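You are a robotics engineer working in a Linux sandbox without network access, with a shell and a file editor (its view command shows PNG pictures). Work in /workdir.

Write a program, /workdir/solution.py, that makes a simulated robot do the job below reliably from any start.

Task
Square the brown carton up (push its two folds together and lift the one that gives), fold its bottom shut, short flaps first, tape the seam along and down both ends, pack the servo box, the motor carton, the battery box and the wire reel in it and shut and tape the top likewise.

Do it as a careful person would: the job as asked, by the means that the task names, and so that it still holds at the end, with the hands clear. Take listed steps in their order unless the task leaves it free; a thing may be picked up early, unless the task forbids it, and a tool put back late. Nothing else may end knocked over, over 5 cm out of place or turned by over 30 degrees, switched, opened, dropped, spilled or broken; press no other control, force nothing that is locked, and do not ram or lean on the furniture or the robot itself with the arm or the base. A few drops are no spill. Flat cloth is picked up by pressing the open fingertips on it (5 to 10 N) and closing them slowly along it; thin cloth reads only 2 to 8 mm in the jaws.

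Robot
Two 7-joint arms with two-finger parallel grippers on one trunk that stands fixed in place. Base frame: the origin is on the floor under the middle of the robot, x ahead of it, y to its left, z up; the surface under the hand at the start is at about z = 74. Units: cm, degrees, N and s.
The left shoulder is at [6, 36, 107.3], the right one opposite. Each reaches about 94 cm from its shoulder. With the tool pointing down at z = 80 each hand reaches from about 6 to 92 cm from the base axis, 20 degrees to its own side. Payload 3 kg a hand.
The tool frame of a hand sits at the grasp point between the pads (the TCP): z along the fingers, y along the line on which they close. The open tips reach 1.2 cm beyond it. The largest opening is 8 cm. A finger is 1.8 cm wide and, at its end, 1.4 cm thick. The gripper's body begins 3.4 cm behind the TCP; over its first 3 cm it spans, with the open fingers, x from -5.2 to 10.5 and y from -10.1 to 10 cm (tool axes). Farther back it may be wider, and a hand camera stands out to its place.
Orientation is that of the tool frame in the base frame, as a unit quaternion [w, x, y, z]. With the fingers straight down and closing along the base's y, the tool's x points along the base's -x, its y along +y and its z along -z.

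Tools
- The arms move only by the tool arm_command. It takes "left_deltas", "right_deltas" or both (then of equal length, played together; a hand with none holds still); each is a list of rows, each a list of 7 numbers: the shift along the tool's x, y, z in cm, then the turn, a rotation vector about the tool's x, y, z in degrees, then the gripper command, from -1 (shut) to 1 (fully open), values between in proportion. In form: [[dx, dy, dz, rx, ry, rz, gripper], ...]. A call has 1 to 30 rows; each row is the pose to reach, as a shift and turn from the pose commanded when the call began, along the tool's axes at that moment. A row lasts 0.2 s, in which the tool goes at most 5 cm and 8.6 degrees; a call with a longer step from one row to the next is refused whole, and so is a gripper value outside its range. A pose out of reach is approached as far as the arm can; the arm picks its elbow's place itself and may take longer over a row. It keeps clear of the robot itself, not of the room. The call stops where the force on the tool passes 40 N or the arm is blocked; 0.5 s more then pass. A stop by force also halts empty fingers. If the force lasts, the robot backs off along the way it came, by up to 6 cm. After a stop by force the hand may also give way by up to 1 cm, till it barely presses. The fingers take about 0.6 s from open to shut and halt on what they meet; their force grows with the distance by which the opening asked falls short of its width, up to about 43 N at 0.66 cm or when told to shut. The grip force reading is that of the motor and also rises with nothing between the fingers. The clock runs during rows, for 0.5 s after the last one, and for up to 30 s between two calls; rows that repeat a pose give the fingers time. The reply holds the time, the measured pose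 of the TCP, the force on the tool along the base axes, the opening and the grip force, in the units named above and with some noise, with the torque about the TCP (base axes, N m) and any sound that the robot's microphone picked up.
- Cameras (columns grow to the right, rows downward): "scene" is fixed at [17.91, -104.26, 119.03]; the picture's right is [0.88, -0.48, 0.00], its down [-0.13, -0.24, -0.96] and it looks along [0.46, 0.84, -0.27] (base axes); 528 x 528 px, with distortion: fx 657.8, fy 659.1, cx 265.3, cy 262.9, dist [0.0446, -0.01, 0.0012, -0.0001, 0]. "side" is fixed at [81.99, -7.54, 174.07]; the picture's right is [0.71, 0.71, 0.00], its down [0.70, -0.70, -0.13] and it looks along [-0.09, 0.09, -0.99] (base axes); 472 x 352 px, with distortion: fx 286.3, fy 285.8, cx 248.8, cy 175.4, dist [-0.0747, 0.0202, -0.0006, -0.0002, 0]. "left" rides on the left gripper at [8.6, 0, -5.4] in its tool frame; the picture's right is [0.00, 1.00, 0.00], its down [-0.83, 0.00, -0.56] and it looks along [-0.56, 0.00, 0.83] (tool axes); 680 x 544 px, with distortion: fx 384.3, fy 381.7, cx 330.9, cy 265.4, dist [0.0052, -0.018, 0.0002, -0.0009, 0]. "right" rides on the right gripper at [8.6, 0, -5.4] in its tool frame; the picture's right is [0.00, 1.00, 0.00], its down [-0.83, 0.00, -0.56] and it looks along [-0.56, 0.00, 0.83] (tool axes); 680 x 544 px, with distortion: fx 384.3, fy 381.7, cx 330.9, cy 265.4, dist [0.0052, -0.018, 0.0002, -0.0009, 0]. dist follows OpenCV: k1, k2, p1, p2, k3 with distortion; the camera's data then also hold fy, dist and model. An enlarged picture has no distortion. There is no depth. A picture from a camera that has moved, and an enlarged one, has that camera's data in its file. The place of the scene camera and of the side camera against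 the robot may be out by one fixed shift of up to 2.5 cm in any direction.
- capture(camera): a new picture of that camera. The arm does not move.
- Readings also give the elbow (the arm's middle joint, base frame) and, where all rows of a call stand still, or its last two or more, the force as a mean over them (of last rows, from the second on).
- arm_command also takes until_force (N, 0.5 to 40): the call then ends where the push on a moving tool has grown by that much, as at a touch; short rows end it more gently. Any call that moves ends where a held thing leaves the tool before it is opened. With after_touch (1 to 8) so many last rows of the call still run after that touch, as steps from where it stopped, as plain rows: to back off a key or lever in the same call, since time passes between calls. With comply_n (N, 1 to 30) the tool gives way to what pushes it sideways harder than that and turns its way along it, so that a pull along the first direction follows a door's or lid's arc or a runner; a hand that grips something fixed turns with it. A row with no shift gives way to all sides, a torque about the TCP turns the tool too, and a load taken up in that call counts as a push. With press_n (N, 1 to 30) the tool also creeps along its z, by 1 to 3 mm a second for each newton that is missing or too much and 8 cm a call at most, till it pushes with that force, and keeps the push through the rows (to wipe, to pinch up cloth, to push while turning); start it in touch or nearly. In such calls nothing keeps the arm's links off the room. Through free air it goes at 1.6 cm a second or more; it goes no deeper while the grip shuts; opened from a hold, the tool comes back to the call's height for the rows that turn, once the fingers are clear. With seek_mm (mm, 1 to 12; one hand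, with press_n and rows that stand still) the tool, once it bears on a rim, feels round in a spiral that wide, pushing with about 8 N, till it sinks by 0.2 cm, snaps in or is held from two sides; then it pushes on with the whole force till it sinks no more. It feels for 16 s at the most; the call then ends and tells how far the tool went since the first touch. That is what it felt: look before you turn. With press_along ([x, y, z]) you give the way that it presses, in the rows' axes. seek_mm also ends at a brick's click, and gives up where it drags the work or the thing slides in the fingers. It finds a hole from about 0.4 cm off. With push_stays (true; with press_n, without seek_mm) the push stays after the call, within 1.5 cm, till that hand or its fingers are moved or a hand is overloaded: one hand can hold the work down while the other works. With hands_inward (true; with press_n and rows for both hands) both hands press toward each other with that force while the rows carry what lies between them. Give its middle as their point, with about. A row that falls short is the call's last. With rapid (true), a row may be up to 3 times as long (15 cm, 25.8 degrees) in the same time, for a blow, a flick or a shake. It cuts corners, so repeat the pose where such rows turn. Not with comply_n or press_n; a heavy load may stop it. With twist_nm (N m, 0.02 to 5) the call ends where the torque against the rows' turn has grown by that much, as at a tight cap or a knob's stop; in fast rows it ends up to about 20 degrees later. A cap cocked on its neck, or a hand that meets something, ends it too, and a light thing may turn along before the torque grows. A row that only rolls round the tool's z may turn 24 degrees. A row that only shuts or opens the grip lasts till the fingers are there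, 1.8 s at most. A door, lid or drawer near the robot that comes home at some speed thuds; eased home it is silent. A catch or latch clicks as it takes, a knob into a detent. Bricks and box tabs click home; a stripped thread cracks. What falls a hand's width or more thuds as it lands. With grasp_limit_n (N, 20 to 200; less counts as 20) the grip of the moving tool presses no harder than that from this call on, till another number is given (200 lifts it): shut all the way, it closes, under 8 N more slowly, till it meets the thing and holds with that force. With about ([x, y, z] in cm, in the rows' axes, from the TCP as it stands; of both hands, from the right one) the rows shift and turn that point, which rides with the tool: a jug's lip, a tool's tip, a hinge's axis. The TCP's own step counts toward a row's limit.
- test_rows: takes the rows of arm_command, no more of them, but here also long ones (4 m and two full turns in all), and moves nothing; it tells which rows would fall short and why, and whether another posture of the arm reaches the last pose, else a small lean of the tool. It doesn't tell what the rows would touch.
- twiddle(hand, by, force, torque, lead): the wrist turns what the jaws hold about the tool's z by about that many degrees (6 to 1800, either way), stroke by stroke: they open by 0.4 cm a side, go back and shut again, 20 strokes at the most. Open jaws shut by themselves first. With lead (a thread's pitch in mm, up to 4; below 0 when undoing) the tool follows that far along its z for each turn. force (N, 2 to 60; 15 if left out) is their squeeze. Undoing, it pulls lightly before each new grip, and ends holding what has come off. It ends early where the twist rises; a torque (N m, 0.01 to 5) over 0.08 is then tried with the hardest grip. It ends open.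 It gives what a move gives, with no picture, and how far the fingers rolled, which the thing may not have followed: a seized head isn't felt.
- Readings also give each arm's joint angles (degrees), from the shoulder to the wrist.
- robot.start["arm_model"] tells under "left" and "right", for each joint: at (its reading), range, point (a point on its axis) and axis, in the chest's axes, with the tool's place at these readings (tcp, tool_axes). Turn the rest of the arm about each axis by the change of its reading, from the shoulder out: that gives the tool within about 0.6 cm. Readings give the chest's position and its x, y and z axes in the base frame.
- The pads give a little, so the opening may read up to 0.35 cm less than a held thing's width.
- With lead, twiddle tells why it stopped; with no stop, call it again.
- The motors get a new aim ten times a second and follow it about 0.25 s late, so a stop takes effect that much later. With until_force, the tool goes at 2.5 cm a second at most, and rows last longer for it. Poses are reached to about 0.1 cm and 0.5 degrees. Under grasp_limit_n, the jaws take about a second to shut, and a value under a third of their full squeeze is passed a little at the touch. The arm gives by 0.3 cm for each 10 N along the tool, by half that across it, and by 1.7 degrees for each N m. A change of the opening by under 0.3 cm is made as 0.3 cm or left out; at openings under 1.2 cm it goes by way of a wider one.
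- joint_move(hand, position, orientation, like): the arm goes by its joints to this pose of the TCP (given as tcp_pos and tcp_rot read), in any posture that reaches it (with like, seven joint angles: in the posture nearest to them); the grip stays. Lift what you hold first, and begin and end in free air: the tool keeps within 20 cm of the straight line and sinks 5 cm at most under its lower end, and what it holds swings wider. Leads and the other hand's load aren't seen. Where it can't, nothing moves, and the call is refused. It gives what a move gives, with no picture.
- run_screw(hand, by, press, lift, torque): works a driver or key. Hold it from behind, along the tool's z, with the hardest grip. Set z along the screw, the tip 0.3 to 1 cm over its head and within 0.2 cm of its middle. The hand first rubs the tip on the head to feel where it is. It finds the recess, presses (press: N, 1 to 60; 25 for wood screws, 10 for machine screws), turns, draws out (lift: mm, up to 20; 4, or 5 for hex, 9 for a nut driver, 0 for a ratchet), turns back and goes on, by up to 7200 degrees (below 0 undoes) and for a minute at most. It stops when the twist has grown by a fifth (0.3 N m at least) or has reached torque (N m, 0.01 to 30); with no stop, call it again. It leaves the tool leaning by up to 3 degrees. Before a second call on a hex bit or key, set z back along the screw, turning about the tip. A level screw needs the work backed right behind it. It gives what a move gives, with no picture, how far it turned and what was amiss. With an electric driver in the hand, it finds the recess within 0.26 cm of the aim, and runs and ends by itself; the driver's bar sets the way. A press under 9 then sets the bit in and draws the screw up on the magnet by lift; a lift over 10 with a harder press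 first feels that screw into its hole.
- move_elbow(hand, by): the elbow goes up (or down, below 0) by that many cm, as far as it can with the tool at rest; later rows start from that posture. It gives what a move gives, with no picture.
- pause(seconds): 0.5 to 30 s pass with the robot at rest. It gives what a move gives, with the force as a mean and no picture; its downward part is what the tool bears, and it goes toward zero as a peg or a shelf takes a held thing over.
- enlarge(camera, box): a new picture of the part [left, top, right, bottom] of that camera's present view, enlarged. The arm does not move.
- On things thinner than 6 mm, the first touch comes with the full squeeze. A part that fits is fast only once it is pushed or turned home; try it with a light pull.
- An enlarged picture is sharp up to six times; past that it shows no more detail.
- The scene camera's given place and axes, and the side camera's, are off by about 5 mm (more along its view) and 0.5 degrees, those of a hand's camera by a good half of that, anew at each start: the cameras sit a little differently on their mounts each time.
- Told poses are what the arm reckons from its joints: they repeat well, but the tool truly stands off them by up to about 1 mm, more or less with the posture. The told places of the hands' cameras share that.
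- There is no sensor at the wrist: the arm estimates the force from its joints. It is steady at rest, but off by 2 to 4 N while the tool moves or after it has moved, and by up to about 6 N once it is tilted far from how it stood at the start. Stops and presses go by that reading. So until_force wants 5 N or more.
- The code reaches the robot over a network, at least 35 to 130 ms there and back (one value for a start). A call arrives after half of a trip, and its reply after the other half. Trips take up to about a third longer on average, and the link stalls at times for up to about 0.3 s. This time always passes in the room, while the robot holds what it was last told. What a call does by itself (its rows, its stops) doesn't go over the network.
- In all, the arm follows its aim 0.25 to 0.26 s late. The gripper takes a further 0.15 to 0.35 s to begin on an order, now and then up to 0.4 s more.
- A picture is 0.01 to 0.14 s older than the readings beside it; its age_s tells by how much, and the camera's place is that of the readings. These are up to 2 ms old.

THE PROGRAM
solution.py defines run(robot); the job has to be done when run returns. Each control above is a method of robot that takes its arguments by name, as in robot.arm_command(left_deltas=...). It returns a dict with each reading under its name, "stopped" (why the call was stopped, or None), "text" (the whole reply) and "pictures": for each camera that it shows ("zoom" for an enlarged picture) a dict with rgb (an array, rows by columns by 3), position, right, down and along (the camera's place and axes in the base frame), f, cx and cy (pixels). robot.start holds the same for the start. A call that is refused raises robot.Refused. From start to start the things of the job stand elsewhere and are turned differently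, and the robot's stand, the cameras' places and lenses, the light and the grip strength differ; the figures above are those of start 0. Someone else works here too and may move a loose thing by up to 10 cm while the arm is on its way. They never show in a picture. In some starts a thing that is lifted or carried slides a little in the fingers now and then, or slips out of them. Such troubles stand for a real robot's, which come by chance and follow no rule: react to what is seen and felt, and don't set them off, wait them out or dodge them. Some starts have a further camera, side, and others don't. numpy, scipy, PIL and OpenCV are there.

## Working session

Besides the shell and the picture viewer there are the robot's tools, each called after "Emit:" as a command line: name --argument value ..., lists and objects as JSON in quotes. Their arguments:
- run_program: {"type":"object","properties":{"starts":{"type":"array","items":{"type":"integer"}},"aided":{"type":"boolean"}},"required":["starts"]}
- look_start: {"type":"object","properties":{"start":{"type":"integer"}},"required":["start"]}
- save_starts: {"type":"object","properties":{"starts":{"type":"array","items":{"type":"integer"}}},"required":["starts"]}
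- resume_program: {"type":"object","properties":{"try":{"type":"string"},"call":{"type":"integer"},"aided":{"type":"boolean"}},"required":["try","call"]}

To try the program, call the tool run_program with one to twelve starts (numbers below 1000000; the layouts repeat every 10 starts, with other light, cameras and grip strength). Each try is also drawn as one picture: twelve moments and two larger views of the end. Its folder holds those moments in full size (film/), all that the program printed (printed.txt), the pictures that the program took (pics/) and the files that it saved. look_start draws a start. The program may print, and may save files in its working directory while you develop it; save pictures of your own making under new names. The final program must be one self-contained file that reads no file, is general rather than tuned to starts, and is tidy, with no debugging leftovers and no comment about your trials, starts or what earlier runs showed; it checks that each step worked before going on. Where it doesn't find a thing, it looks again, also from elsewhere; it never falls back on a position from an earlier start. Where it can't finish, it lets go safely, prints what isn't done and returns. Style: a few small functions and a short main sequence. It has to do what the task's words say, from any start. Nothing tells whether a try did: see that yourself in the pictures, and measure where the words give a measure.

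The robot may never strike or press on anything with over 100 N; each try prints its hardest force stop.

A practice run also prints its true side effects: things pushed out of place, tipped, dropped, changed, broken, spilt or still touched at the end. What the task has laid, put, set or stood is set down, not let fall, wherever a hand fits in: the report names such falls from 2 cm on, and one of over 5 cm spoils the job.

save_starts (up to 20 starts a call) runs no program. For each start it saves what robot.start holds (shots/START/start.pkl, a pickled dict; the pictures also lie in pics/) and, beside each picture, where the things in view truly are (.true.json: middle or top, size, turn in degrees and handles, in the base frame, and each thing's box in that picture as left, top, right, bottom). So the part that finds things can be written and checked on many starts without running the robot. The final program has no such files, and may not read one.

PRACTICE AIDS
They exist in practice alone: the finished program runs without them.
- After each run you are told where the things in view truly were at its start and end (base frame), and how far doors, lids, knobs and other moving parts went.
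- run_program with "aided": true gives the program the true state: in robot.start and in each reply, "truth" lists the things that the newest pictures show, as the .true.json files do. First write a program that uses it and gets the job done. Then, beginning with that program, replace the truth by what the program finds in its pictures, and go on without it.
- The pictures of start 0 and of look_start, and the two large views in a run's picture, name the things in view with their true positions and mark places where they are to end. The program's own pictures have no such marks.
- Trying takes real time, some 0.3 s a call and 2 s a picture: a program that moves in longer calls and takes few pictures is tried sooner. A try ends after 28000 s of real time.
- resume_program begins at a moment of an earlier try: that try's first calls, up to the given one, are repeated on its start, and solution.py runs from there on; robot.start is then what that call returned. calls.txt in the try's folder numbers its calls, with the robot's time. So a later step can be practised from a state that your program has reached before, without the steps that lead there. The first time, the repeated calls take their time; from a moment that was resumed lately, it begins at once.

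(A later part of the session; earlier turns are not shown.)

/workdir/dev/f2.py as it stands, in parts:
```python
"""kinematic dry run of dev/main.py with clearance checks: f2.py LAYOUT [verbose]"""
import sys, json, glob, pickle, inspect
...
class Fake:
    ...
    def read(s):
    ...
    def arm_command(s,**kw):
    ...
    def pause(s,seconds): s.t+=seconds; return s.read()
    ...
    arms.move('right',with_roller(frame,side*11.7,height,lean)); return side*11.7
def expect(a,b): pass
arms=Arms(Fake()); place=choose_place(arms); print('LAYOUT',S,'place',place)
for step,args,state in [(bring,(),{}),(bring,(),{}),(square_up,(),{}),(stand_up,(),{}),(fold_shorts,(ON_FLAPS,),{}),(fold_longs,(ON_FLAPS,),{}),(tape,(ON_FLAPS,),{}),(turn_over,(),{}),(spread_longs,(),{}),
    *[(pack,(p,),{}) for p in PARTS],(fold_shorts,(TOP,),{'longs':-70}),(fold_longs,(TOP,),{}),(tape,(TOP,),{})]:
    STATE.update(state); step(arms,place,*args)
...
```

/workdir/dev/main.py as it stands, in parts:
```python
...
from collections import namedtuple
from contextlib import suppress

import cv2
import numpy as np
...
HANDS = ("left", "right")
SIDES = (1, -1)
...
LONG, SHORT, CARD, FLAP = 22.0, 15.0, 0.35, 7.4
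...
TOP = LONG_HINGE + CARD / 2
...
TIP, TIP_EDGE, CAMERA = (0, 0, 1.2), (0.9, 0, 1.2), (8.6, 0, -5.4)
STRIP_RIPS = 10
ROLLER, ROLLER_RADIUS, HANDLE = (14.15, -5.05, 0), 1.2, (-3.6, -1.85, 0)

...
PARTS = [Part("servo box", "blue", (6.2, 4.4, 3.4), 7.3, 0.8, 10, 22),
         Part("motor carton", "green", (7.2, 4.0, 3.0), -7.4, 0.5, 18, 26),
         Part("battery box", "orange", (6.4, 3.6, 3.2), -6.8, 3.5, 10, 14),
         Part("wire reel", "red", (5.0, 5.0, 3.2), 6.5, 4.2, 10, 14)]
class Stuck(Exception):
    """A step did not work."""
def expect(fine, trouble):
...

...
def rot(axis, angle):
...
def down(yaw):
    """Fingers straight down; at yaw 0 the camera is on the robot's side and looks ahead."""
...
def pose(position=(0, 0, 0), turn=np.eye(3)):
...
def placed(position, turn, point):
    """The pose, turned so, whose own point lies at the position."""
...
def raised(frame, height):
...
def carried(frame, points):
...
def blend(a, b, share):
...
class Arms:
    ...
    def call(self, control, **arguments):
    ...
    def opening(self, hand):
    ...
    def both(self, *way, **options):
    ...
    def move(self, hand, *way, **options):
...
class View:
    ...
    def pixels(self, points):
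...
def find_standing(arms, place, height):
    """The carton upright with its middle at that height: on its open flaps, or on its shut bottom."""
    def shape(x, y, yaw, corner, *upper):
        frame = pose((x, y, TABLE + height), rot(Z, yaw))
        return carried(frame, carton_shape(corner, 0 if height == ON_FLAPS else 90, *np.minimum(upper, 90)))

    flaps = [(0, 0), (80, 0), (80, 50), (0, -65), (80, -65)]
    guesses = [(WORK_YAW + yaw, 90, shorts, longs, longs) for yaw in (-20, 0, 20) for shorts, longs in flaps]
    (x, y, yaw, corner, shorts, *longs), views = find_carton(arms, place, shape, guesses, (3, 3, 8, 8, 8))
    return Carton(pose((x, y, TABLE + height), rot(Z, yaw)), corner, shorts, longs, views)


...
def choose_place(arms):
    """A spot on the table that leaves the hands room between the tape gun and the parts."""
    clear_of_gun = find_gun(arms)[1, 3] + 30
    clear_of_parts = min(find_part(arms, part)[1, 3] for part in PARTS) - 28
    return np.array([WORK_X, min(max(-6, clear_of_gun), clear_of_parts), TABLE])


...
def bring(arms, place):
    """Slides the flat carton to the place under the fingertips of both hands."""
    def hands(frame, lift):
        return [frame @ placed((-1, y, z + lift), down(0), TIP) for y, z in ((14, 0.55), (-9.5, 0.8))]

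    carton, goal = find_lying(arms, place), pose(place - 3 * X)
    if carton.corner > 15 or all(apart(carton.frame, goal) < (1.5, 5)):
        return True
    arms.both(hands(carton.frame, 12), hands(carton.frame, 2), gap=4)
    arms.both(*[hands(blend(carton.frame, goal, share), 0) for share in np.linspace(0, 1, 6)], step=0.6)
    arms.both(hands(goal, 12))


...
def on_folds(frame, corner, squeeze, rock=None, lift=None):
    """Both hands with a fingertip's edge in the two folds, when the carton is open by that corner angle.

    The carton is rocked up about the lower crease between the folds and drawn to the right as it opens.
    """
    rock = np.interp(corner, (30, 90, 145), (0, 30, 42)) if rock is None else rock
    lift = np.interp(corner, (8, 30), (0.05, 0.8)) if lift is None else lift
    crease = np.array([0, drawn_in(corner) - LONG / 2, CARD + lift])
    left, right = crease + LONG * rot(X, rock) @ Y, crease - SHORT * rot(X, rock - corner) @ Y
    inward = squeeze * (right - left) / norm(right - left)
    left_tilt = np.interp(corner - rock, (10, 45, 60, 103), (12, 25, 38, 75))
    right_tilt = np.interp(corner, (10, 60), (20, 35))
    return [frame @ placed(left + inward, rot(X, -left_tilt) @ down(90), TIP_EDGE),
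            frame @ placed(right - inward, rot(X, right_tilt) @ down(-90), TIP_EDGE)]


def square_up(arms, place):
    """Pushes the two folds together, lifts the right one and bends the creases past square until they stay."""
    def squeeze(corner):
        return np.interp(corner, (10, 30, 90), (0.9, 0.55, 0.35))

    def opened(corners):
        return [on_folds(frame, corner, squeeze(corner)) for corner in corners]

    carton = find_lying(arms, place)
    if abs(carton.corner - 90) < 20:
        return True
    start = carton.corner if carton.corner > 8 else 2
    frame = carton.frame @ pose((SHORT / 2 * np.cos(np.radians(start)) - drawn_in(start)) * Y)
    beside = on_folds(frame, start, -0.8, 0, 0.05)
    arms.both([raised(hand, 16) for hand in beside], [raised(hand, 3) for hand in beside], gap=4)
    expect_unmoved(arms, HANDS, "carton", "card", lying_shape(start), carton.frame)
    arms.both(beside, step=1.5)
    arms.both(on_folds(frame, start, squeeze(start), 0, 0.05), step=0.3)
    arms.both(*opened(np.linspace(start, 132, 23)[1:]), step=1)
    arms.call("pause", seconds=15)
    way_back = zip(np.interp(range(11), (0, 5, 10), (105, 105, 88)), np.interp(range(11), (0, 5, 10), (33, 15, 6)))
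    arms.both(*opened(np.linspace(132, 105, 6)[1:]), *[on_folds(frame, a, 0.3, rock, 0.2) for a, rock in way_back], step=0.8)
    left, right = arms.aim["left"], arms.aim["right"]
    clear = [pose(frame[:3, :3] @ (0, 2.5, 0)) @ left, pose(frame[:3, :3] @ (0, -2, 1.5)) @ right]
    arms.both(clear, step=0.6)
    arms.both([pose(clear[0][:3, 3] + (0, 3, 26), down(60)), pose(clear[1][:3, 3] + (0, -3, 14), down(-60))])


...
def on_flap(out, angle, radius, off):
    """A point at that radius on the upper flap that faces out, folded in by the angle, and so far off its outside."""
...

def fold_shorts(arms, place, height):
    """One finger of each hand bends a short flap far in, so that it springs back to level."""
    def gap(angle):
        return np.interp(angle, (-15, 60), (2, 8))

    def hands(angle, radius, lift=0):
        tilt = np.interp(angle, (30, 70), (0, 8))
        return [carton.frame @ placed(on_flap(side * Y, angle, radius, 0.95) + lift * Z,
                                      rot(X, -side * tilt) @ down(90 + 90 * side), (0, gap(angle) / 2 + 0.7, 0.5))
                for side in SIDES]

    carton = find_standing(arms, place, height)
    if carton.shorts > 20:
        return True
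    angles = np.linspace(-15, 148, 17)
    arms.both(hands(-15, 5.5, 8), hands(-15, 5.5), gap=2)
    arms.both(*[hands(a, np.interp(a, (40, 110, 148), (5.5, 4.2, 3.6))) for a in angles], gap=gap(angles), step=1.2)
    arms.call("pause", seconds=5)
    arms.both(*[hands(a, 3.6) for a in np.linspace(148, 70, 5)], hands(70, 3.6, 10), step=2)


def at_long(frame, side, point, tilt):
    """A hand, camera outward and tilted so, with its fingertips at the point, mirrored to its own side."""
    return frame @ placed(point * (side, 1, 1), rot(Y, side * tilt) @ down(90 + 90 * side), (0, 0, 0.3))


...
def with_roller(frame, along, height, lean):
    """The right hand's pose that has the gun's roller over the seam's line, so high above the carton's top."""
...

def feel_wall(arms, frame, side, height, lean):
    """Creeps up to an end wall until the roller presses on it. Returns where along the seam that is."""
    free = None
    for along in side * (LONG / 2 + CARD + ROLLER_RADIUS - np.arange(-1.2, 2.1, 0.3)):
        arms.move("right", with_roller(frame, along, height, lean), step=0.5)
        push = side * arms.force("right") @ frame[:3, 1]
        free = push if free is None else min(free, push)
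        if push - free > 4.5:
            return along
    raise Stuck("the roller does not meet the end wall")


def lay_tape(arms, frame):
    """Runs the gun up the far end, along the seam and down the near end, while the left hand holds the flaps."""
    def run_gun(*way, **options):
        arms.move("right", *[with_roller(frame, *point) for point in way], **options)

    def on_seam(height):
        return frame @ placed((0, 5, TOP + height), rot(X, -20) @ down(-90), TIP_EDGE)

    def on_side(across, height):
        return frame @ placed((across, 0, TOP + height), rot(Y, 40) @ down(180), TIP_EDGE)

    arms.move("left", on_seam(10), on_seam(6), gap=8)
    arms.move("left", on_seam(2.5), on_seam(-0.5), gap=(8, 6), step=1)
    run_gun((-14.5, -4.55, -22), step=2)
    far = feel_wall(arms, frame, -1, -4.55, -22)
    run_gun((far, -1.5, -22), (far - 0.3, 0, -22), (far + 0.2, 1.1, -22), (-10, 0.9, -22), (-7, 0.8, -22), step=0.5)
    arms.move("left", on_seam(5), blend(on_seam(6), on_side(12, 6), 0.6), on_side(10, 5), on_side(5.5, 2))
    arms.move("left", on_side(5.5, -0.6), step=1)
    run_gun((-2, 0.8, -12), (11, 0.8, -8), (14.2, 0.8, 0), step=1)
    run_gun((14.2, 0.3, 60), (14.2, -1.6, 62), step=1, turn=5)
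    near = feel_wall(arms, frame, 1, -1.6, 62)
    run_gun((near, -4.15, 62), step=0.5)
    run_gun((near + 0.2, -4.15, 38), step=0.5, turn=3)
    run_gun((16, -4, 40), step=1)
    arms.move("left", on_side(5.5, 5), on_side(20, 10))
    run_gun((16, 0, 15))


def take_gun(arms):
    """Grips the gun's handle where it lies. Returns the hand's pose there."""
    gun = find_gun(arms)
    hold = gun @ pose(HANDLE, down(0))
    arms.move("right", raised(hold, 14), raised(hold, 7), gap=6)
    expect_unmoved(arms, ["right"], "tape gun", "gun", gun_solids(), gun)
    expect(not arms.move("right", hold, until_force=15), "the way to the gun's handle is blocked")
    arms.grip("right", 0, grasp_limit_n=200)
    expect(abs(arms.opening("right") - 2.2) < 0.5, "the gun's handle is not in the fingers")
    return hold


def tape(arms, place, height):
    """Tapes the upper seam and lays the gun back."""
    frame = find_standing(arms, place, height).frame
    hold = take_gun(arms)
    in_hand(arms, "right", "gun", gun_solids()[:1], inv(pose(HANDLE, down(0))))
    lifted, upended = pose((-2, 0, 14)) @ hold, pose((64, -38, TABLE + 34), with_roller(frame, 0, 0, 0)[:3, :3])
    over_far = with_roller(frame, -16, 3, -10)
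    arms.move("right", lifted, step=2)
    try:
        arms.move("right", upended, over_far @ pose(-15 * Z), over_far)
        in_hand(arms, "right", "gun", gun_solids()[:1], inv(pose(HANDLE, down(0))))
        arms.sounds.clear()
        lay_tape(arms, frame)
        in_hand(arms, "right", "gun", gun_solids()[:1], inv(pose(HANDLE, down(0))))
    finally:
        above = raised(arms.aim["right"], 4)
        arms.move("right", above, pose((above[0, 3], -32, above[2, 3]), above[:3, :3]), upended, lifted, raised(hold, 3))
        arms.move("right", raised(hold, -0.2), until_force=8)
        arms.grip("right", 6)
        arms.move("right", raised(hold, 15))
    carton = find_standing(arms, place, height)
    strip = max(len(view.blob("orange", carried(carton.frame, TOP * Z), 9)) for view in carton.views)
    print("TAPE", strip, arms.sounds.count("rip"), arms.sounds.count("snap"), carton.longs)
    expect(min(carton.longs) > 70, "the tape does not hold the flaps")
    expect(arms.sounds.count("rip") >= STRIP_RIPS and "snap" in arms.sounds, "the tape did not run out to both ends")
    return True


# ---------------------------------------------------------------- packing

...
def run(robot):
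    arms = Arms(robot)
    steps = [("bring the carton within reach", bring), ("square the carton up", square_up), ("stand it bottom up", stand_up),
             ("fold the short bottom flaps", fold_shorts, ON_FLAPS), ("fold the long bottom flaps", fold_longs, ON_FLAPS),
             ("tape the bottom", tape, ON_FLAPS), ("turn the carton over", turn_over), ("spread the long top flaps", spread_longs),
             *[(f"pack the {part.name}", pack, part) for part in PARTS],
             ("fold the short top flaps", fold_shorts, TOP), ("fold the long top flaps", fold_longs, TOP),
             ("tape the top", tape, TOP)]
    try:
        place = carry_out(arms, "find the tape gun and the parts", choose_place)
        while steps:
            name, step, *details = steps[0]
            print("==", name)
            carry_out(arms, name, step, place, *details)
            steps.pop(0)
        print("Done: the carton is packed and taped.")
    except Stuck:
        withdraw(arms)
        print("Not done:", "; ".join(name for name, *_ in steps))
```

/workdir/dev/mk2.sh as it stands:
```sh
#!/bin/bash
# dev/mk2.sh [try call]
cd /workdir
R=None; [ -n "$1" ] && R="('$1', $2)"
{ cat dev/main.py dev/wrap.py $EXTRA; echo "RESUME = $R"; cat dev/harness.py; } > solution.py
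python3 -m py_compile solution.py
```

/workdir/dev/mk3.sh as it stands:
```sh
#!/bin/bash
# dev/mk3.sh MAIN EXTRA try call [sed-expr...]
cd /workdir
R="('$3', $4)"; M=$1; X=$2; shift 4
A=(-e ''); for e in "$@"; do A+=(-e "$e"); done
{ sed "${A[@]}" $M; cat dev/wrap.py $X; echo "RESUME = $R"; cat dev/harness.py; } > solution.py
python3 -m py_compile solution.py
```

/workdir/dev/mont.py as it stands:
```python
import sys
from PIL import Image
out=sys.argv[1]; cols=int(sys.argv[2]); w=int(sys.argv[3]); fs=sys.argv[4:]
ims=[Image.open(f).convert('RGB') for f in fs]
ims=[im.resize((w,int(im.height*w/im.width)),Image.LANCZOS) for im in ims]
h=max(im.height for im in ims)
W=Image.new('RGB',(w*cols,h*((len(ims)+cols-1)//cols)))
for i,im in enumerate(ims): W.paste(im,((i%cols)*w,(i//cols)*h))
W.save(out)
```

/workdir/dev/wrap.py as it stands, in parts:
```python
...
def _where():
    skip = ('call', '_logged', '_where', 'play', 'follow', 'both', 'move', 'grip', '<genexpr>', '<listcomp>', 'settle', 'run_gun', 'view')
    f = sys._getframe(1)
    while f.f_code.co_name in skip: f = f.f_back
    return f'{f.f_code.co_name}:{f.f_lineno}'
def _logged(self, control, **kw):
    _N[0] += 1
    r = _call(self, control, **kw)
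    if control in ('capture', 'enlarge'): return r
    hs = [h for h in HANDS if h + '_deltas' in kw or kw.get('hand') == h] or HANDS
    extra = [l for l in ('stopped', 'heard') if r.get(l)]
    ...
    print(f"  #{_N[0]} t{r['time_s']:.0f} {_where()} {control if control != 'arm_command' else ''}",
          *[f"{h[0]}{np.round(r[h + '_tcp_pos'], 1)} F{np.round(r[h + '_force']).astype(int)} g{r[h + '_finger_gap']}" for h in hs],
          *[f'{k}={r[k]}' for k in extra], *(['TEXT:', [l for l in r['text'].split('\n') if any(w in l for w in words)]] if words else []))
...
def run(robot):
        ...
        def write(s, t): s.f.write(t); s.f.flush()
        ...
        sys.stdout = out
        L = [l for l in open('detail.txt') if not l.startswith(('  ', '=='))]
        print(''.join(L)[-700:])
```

View /workdir/runs/044_start33/film.png

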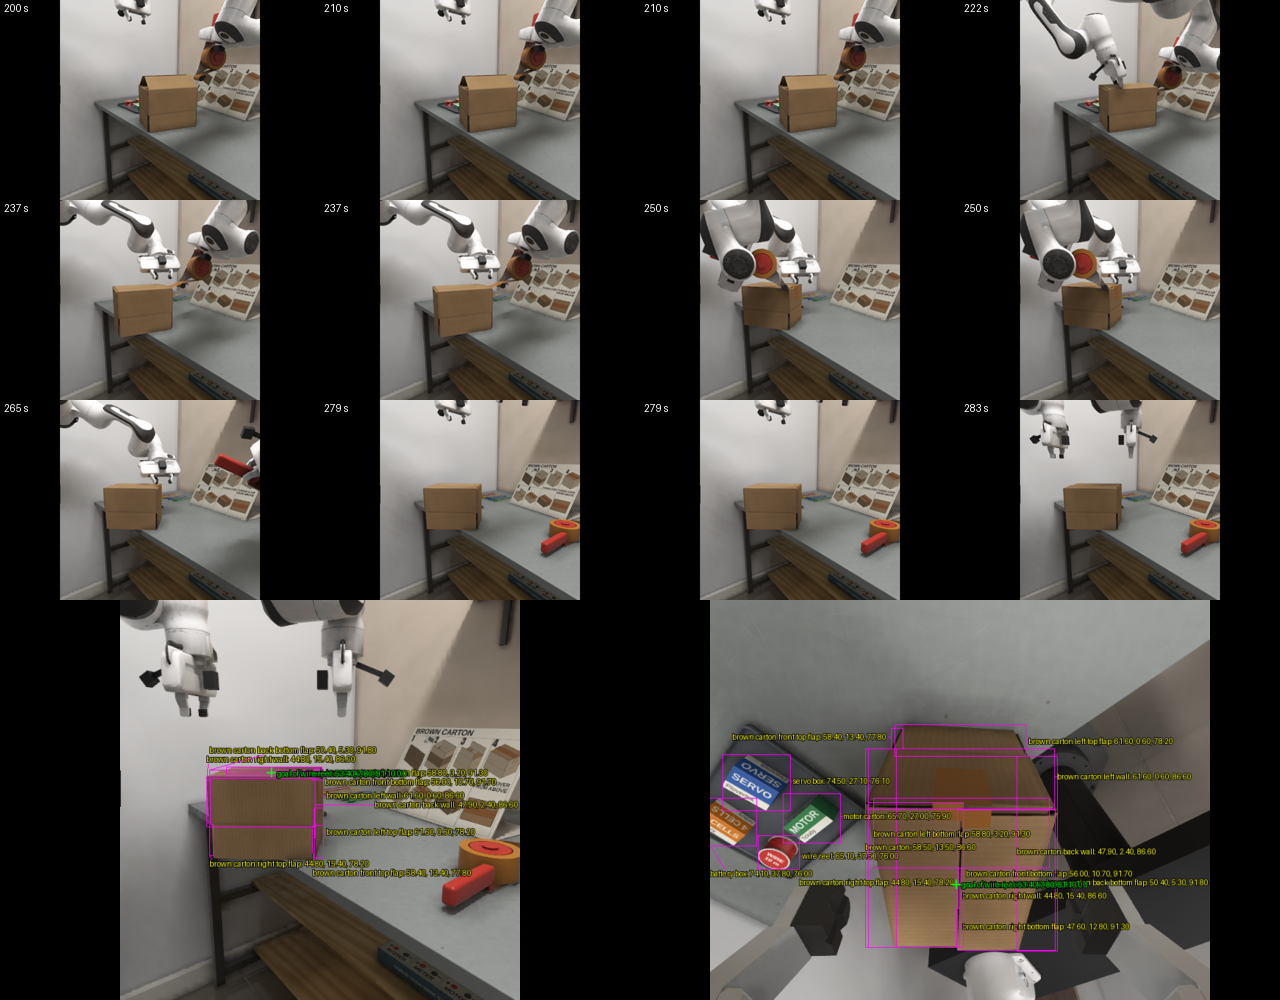

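```bash
cd /workdir
python3 dev/mont.py tmp/m.png 2 680 runs/042_start33/fit026.jpg runs/042_start33/fit027.jpg runs/042_start33/fit028.jpg runs/042_start31/fit026.jpg
cat > solution.py <<'E'
def run(robot):
    r = robot.arm_command(left_deltas=[[0,0,0,0,0,0,-1]]*4, right_deltas=[[0,0,0,0,0,0,-1]]*4)
    r = robot.pause(seconds=1)
    print(r['left_gripper_force'], r['right_gripper_force'], r['left_finger_gap'])
E
python3 - <<'E'
import pickle,glob
for r in sorted(glob.glob('runs/04[2]*/log.pkl')+glob.glob('runs/039*/log.pkl')):
    L=pickle.load(open(r,'rb'))
    print(r,[max(x[h+'_gripper_force'] for n,k,x in L if isinstance(x,dict) and h+'_gripper_force' in x) for h in ('left','right')])
E
```

```text
runs/039_start7/log.pkl [21.4, 43.6]
runs/042_start30/log.pkl [0.4, 0.2]
runs/042_start31/log.pkl [20.8, 33.8]
runs/042_start32/log.pkl [3.2, 24.7]
runs/042_start33/log.pkl [1.0, 25.0]
```

View /workdir/tmp/m.png

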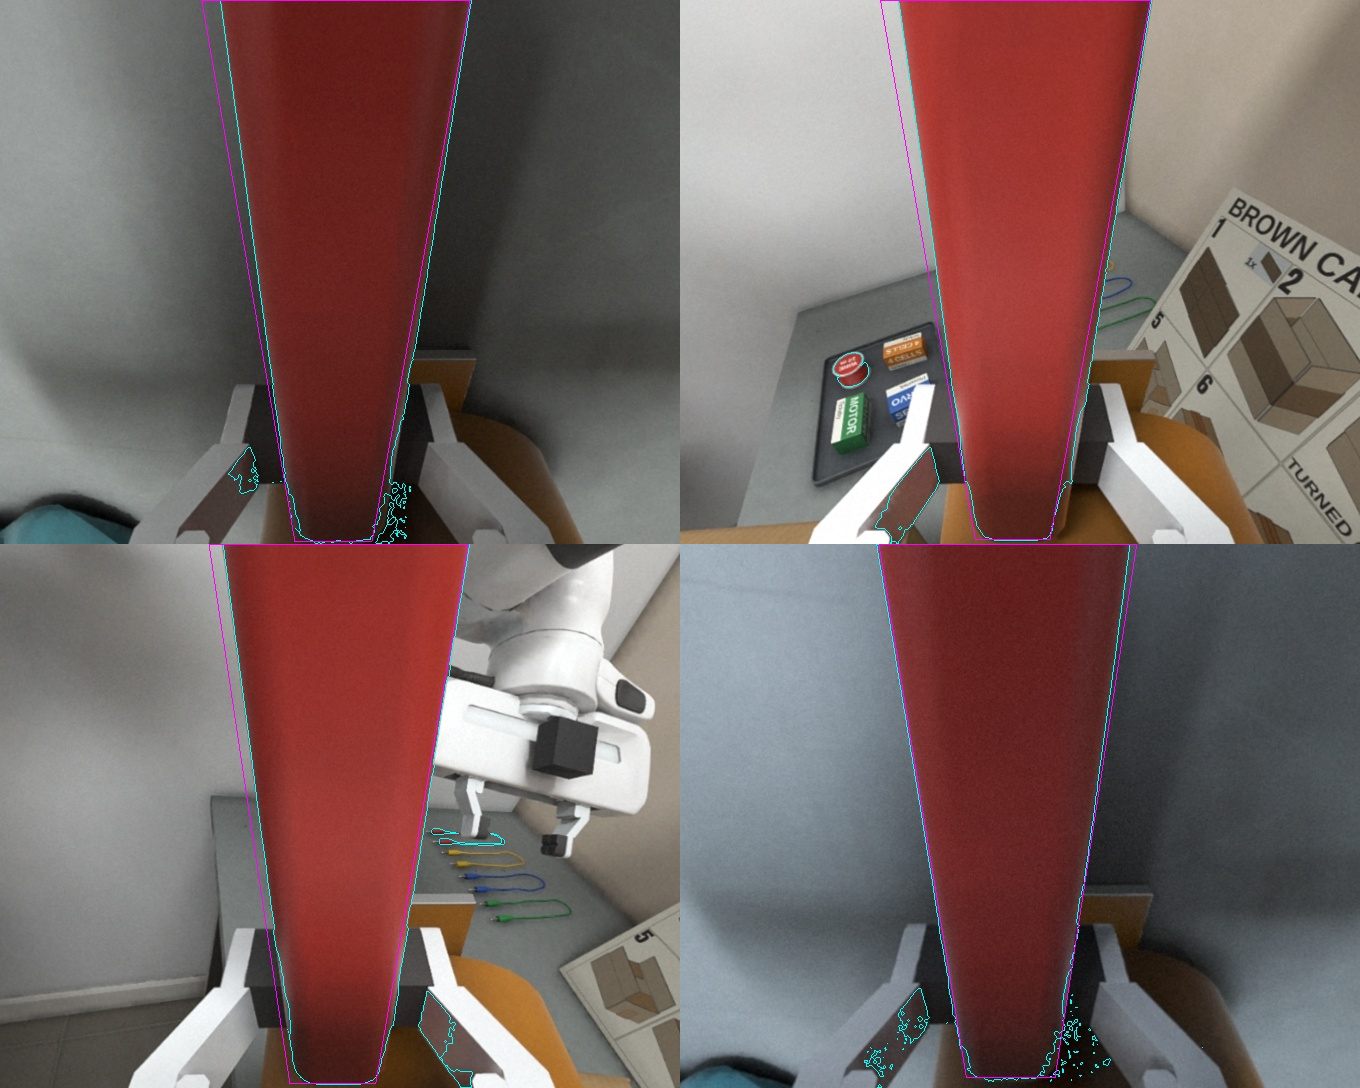

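```bash
cd /workdir && python3 - <<'E'
s=open('dev/main.py').read()
def rep(a,b,n=1):
    global s
    assert s.count(a)==n,(a,s.count(a)); s=s.replace(a,b)
rep('STRIP_RIPS = 10\n','')
rep("flaps = [(0, 0), (80, 0), (80, 50), (0, -65), (80, -65)]","flaps = [(0, 0), (80, 0), (80, 50), (-15, -65), (80, -65)]")
rep("for part in PARTS) - 28","for part in PARTS) - 29.5")
rep("lift = np.interp(corner, (8, 30), (0.05, 0.8))","lift = np.interp(corner, (8, 30), (0.15, 0.8))")
rep("(10, 45, 60, 103), (12, 25, 38, 75))","(8, 45, 60, 103), (10, 25, 38, 75))")
rep("np.interp(corner, (10, 60), (20, 35))","np.interp(corner, (2, 10, 60), (12, 20, 35))")
rep("on_folds(frame, start, -0.8, 0, 0.05)","on_folds(frame, start, -0.8, 0, 0.15)")
rep("on_folds(frame, start, squeeze(start), 0, 0.05)","on_folds(frame, start, squeeze(start), 0, 0.15)")
rep("arms.both(beside, step=1.5)","arms.both(beside, step=0.6)")
a=s.index('def fold_shorts'); b=s.index('def at_long')
s=s[:a]+'''def at_shorts(frame, angle, radius, off, gap):
    """Both hands with their inner finger at a short flap each."""
    tilt = np.interp(angle, (30, 70), (0, 8))
    return [frame @ placed(on_flap(side * Y, angle, radius, off), rot(X, -side * tilt) @ down(90 + 90 * side),
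                           (0, gap / 2 + 0.7, 0.5)) for side in SIDES]


def fold_shorts(arms, place, height):
    """Bends the short flaps far in, so that they spring back to level."""
    def gap(angle):
        return np.interp(angle, (-15, 60), (2, 8))

    def hands(angle, lift=0):
        radius = np.interp(angle, (40, 110, 148), (5.5, 4.2, 3.6))
        return at_shorts(raised(carton.frame, lift), angle, radius, 0.95, gap(angle))

    carton = find_standing(arms, place, height)
    if carton.shorts > 20:
        return True
    angles = np.linspace(min(carton.shorts, 0) - 15, 148, 19)
    arms.both(hands(angles[0], 8), hands(angles[0]), gap=2)
    arms.both(*map(hands, angles), gap=gap(angles), step=1.2)
    arms.call("pause", seconds=5)
    arms.both(*map(hands, np.linspace(148, 70, 5)), hands(70, 10), step=2)


def spread_shorts(arms, place):
    """Bends the short top flaps outward, out of the way of the wrist."""
    def hands(angle, lift=0):
        return at_shorts(raised(carton.frame, lift), angle, 6, -0.95, 5)

    carton = find_standing(arms, place, TOP)
    if carton.shorts < -12:
        return True
    arms.both(hands(10, 8), gap=5)
    arms.both(hands(10), step=2)
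    arms.both(*map(hands, np.linspace(10, -84, 11)), step=1.2)
    arms.call("pause", seconds=4)
    arms.both(*map(hands, (-60, -35, -10)), hands(-10, 8), step=2)


'''+s[b:]
a=s.index('def feel_wall'); b=s.index('def lay_tape')
s=s[:a]+'''def run_gun(arms, frame, *way, **options):
    """Moves the roller through (along, height, lean) points. Returns what is heard meanwhile."""
    arms.sounds.clear()
    arms.move("right", *[with_roller(frame, *point) for point in way], **options)
    expect(abs(arms.opening("right") - HANDLE_WIDTH) < 0.3, "the gun does not sit in the fingers")
    return list(arms.sounds)


def feel_wall(arms, frame, side, height, lean):
    """Creeps up to an end wall until the tape takes on it. Returns the roller's place for a firm press."""
    for depth in np.arange(-1, 1.7, 0.25):
        along = side * (LONG / 2 + CARD + ROLLER_RADIUS - depth)
        if "rip" in run_gun(arms, frame, (along, height, lean), step=0.5):
            return along - side * 0.2
    raise Stuck("the tape does not take on the end wall")


'''+s[b:]
rep('''    def run_gun(*way, **options):
        arms.move("right", *[with_roller(frame, *point) for point in way], **options)

''','')
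a=s.index('    run_gun((-14.5'); b=s.index('def take_gun')
s=s[:a]+'''    roll((-14.5, -4.55, -22), step=2)
    far = feel_wall(arms, frame, -1, -4.55, -22)
    roll((far, -1.5, -22), (far - 0.3, 0, -22), (far + 0.2, 1.1, -22), step=0.5)
    roll((-10, 0.9, -22), (-7, 0.8, -22), step=0.5)
    arms.move("left", on_seam(5), blend(on_seam(6), on_side(12, 6), 0.6), on_side(10, 5), on_side(5.5, 2))
    arms.move("left", on_side(5.5, -0.6), step=1)
    roll((-2, 0.8, -12), (11, 0.8, -8), (14.2, 0.8, 0), step=1)
    roll((14.2, 0.3, 60), (14.2, -1.6, 62), step=1, turn=5)
    near = feel_wall(arms, frame, 1, -1.6, 62)
    roll((near, -4.15, 62), step=0.5)
    expect("snap" in roll((near + 0.2, -4.15, 38), step=0.5, turn=3), "the tape is not cut")
    roll((16, -4, 40), step=1)
    arms.move("left", on_side(5.5, 5), on_side(20, 10))
    roll((16, 0, 15))


def is_taped(arms, frame):
    """Looks from both ends for the strip, which shows a stronger colour than the card beside it."""
    arms.both([frame @ pose((0, 16 * side, TOP + 13), down(-90 * side)) for side in SIDES], gap=8)
    line = [(side * (LONG / 2 + CARD), TOP - depth) for side in SIDES for depth in (1.5, 4.5)]
    line += [(along, TOP) for along in range(-9, 10, 3)]
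    points = carried(frame, [[(across, *point) for across in (-5.5, -1, 1, 5.5)] for point in line])
    contrast = []
    for view in map(arms.view, HANDS):
        strength = cv2.remap(cv2.blur(view.strength, (5, 5)), np.float32(view.pixels(points)), None, cv2.INTER_LINEAR)
        contrast.append(strength[:, 1:3].max(axis=1) - strength[:, ::3].mean(axis=1))
    print("CONTRAST", *contrast)
    return np.max(contrast, axis=0).min() > 0.08


'''+s[b:]
rep('''    arms.move("left", on_seam(10), on_seam(6), gap=8)''','''    roll = partial(run_gun, arms, frame)
    arms.move("left", on_seam(10), on_seam(6), gap=8)''')
rep("from contextlib import suppress\n","from contextlib import suppress\nfrom functools import partial\n")
rep("ROLLER, ROLLER_RADIUS, HANDLE = (14.15, -5.05, 0), 1.2, (-3.6, -1.85, 0)","ROLLER, ROLLER_RADIUS = (14.15, -5.05, 0), 1.2\nHANDLE, HANDLE_WIDTH = (-3.6, -1.85, 0), 2.2")
rep('abs(arms.opening("right") - 2.2) < 0.5','abs(arms.opening("right") - HANDLE_WIDTH) < 0.3')
rep('        arms.sounds.clear()\n        lay_tape','        lay_tape')
a=s.index('    carton = find_standing(arms, place, height)\n    strip'); b=s.index('# ---------------------------------------------------------------- packing')
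s=s[:a]+'''    expect(is_taped(arms, find_standing(arms, place, height).frame), "the strip does not show all along")
    return True


'''+s[b:]
rep('''("turn the carton over", turn_over), ("spread the long top flaps", spread_longs),
''','''("turn the carton over", turn_over),
             ("spread the long top flaps", spread_longs), ("spread the short top flaps", spread_shorts),
''')
open('dev/main.py','w').write(s)
s=open('dev/f2.py').read()
s=s.replace("(spread_longs,(),{}),","(spread_longs,(),{}),(spread_shorts,(),{}),").replace("{'longs':-70}","{'longs':-70,'shorts':-28}")
s=s.replace("def expect(a,b): pass","def expect(a,b): pass\ndef is_taped(arms,frame): arms.both([frame @ pose((0, 16 * side, TOP + 13), down(-90 * side)) for side in SIDES], gap=8)")
open('dev/f2.py','w').write(s)
s=open('dev/wrap.py').read()
s=s.replace("'run_gun', 'view')","'run_gun', 'view', 'feel_wall')")
s=s.replace('''g{r[h + '_finger_gap']}" for h in hs]''','''g{r[h + '_finger_gap']}" + (f" G{r[h + '_gripper_force']:.0f}" if r[h + '_gripper_force'] > 5 else '') for h in hs]''')
s=s.replace("if not l.startswith(('  ', '=='))","if not l.startswith(('  ', '==', 'CONTRAST'))")
open('dev/wrap.py','w').write(s)
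E
for i in 0 8 4 9 6; do python3 dev/f2.py $i | cut -c1-200 | grep -v "fold_longs.*arms 1.6" & [ $((i%4)) = 0 ] && wait; done; wait
```

```text
LAYOUT 0 place [ 64.5 -14.8  74. ]
    square_up:478 r handle 0.7 5;
    square_up:479 r handle 0.7 5;
    square_up:483 l table 1.1 49;
    square_up:486 l table 1.1 45;
    fold_longs:590 arms 2.5 ;
    take_gun:706 r roll 0.7 6;
    take_gun:707 r roll 0.7 6;
    tape:728 r roll 0.5 6;
    tape:729 r roll 0.5 6;
    spread_shorts:559 arms 2.9 ;
    rest:311 arms 2.8 ;
    fold_longs:588 arms 2.9 ;
    fold_longs:590 arms 2.5 ;
    take_gun:706 r roll 0.7 6;
    take_gun:707 r roll 0.7 6;
    tape:728 r roll 0.5 6;
    tape:729 r roll 0.5 6;
time 558
LAYOUT 8 place [64.5 -9.6 74. ]
    square_up:478 r handle 1.1 49;
    square_up:479 r handle 1.1 49;
    square_up:483 l table 1.1 49;
    square_up:486 l table 1.1 45;
    fold_longs:590 arms 2.5 ;
    take_gun:706 r roll 0.7 6;
    take_gun:707 r roll 0.7 6;
    tape:728 r roll 0.5 6;
    tape:729 r roll 0.5 6;
    spread_shorts:559 arms 2.9 ;
    rest:311 arms 2.8 ;
    fold_longs:588 arms 2.9 ;
    fold_longs:590 arms 2.5 ;
    take_gun:706 r roll 0.7 6;
    take_gun:707 r roll 0.7 6;
    tape:728 r roll 0.5 6;
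    tape:729 r roll 0.5 6;
time 557
LAYOUT 4 place [64.5 -1.4 74. ]
    bring:437 r roll -0.2 11;
    square_up:478 r roll 0.4 10; r handle 1.2 49;
    square_up:479 r roll 0.5 10;
    square_up:480 r roll 1.0 10;
    square_up:483 l table 1.1 49;
    square_up:486 l table 1.1 45;
    fold_longs:590 arms 2.5 ;
    take_gun:706 r roll 0.7 6;
    take_gun:707 r roll 0.7 6;
    tape:728 r roll 0.5 6;
    tape:729 r roll 0.5 6;
    spread_shorts:559 arms 2.9 ;
    rest:311 arms 2.7 ;
    fold_longs:588 arms 2.9 ;
    fold_longs:590 arms 2.5 ;
    take_gun:706 r roll 0.7 6;
    take_gun:707 r roll 0.7 6;
    tape:728 r roll 0.5 6;
    tape:729 r roll 0.5 6;
time 553
LAYOUT 6 place [64.5 -6.  74. ]
    square_up:483 l table 1.1 49;
    square_up:486 l table 1.1 45;
    fold_longs:590 arms 2.5 ;
    take_gun:706 r roll 0.7 6;
    take_gun:707 r roll 0.7 6;
    tape:728 r roll 0.5 6;
    tape:729 r roll 0.5 6;
    spread_shorts:559 arms 2.9 ;
    rest:311 arms 2.8 ;
    fold_longs:588 arms 2.9 ;
    fold_longs:590 arms 2.5 ;
    take_gun:706 r roll 0.7 6;
    take_gun:707 r roll 0.7 6;
    tape:728 r roll 0.5 6;
    tape:729 r roll 0.5 6;
time 552
LAYOUT 9 place [64.5 -6.  74. ]
    bring:437 r roll 1.0 11;
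    square_up:483 l table 1.1 49;
    square_up:486 l table 1.1 45;
    fold_longs:590 arms 2.5 ;
    take_gun:706 r roll 0.7 6;
    take_gun:707 r roll 0.7 6;
    tape:728 r roll 0.5 6;
    tape:729 r roll 0.5 6;
    spread_shorts:559 arms 2.9 ;
    rest:311 arms 2.8 ;
    fold_longs:588 arms 2.9 ;
    fold_longs:590 arms 2.5 ;
    take_gun:706 r roll 0.7 6;
    take_gun:707 r roll 0.7 6;
    tape:728 r roll 0.5 6;
    tape:729 r roll 0.5 6;
time 557
```

```bash
cd /workdir && sed -i 's/((14, 0.55), (-9.5, 0.8))/((15.2, 0.55), (-8, 0.8))/; s/hands(carton.frame, 2), gap=4)/hands(carton.frame, 2), gap=3)/' dev/main.py && python3 dev/f2.py 4 | head -4; dev/mk2.sh
```

```text
LAYOUT 4 place [64.5 -1.4 74. ]
    bring:437 arms 3.0 ;
    square_up:478 r roll 0.4 10; r handle 1.2 49;
    square_up:479 r roll 0.5 10;
```

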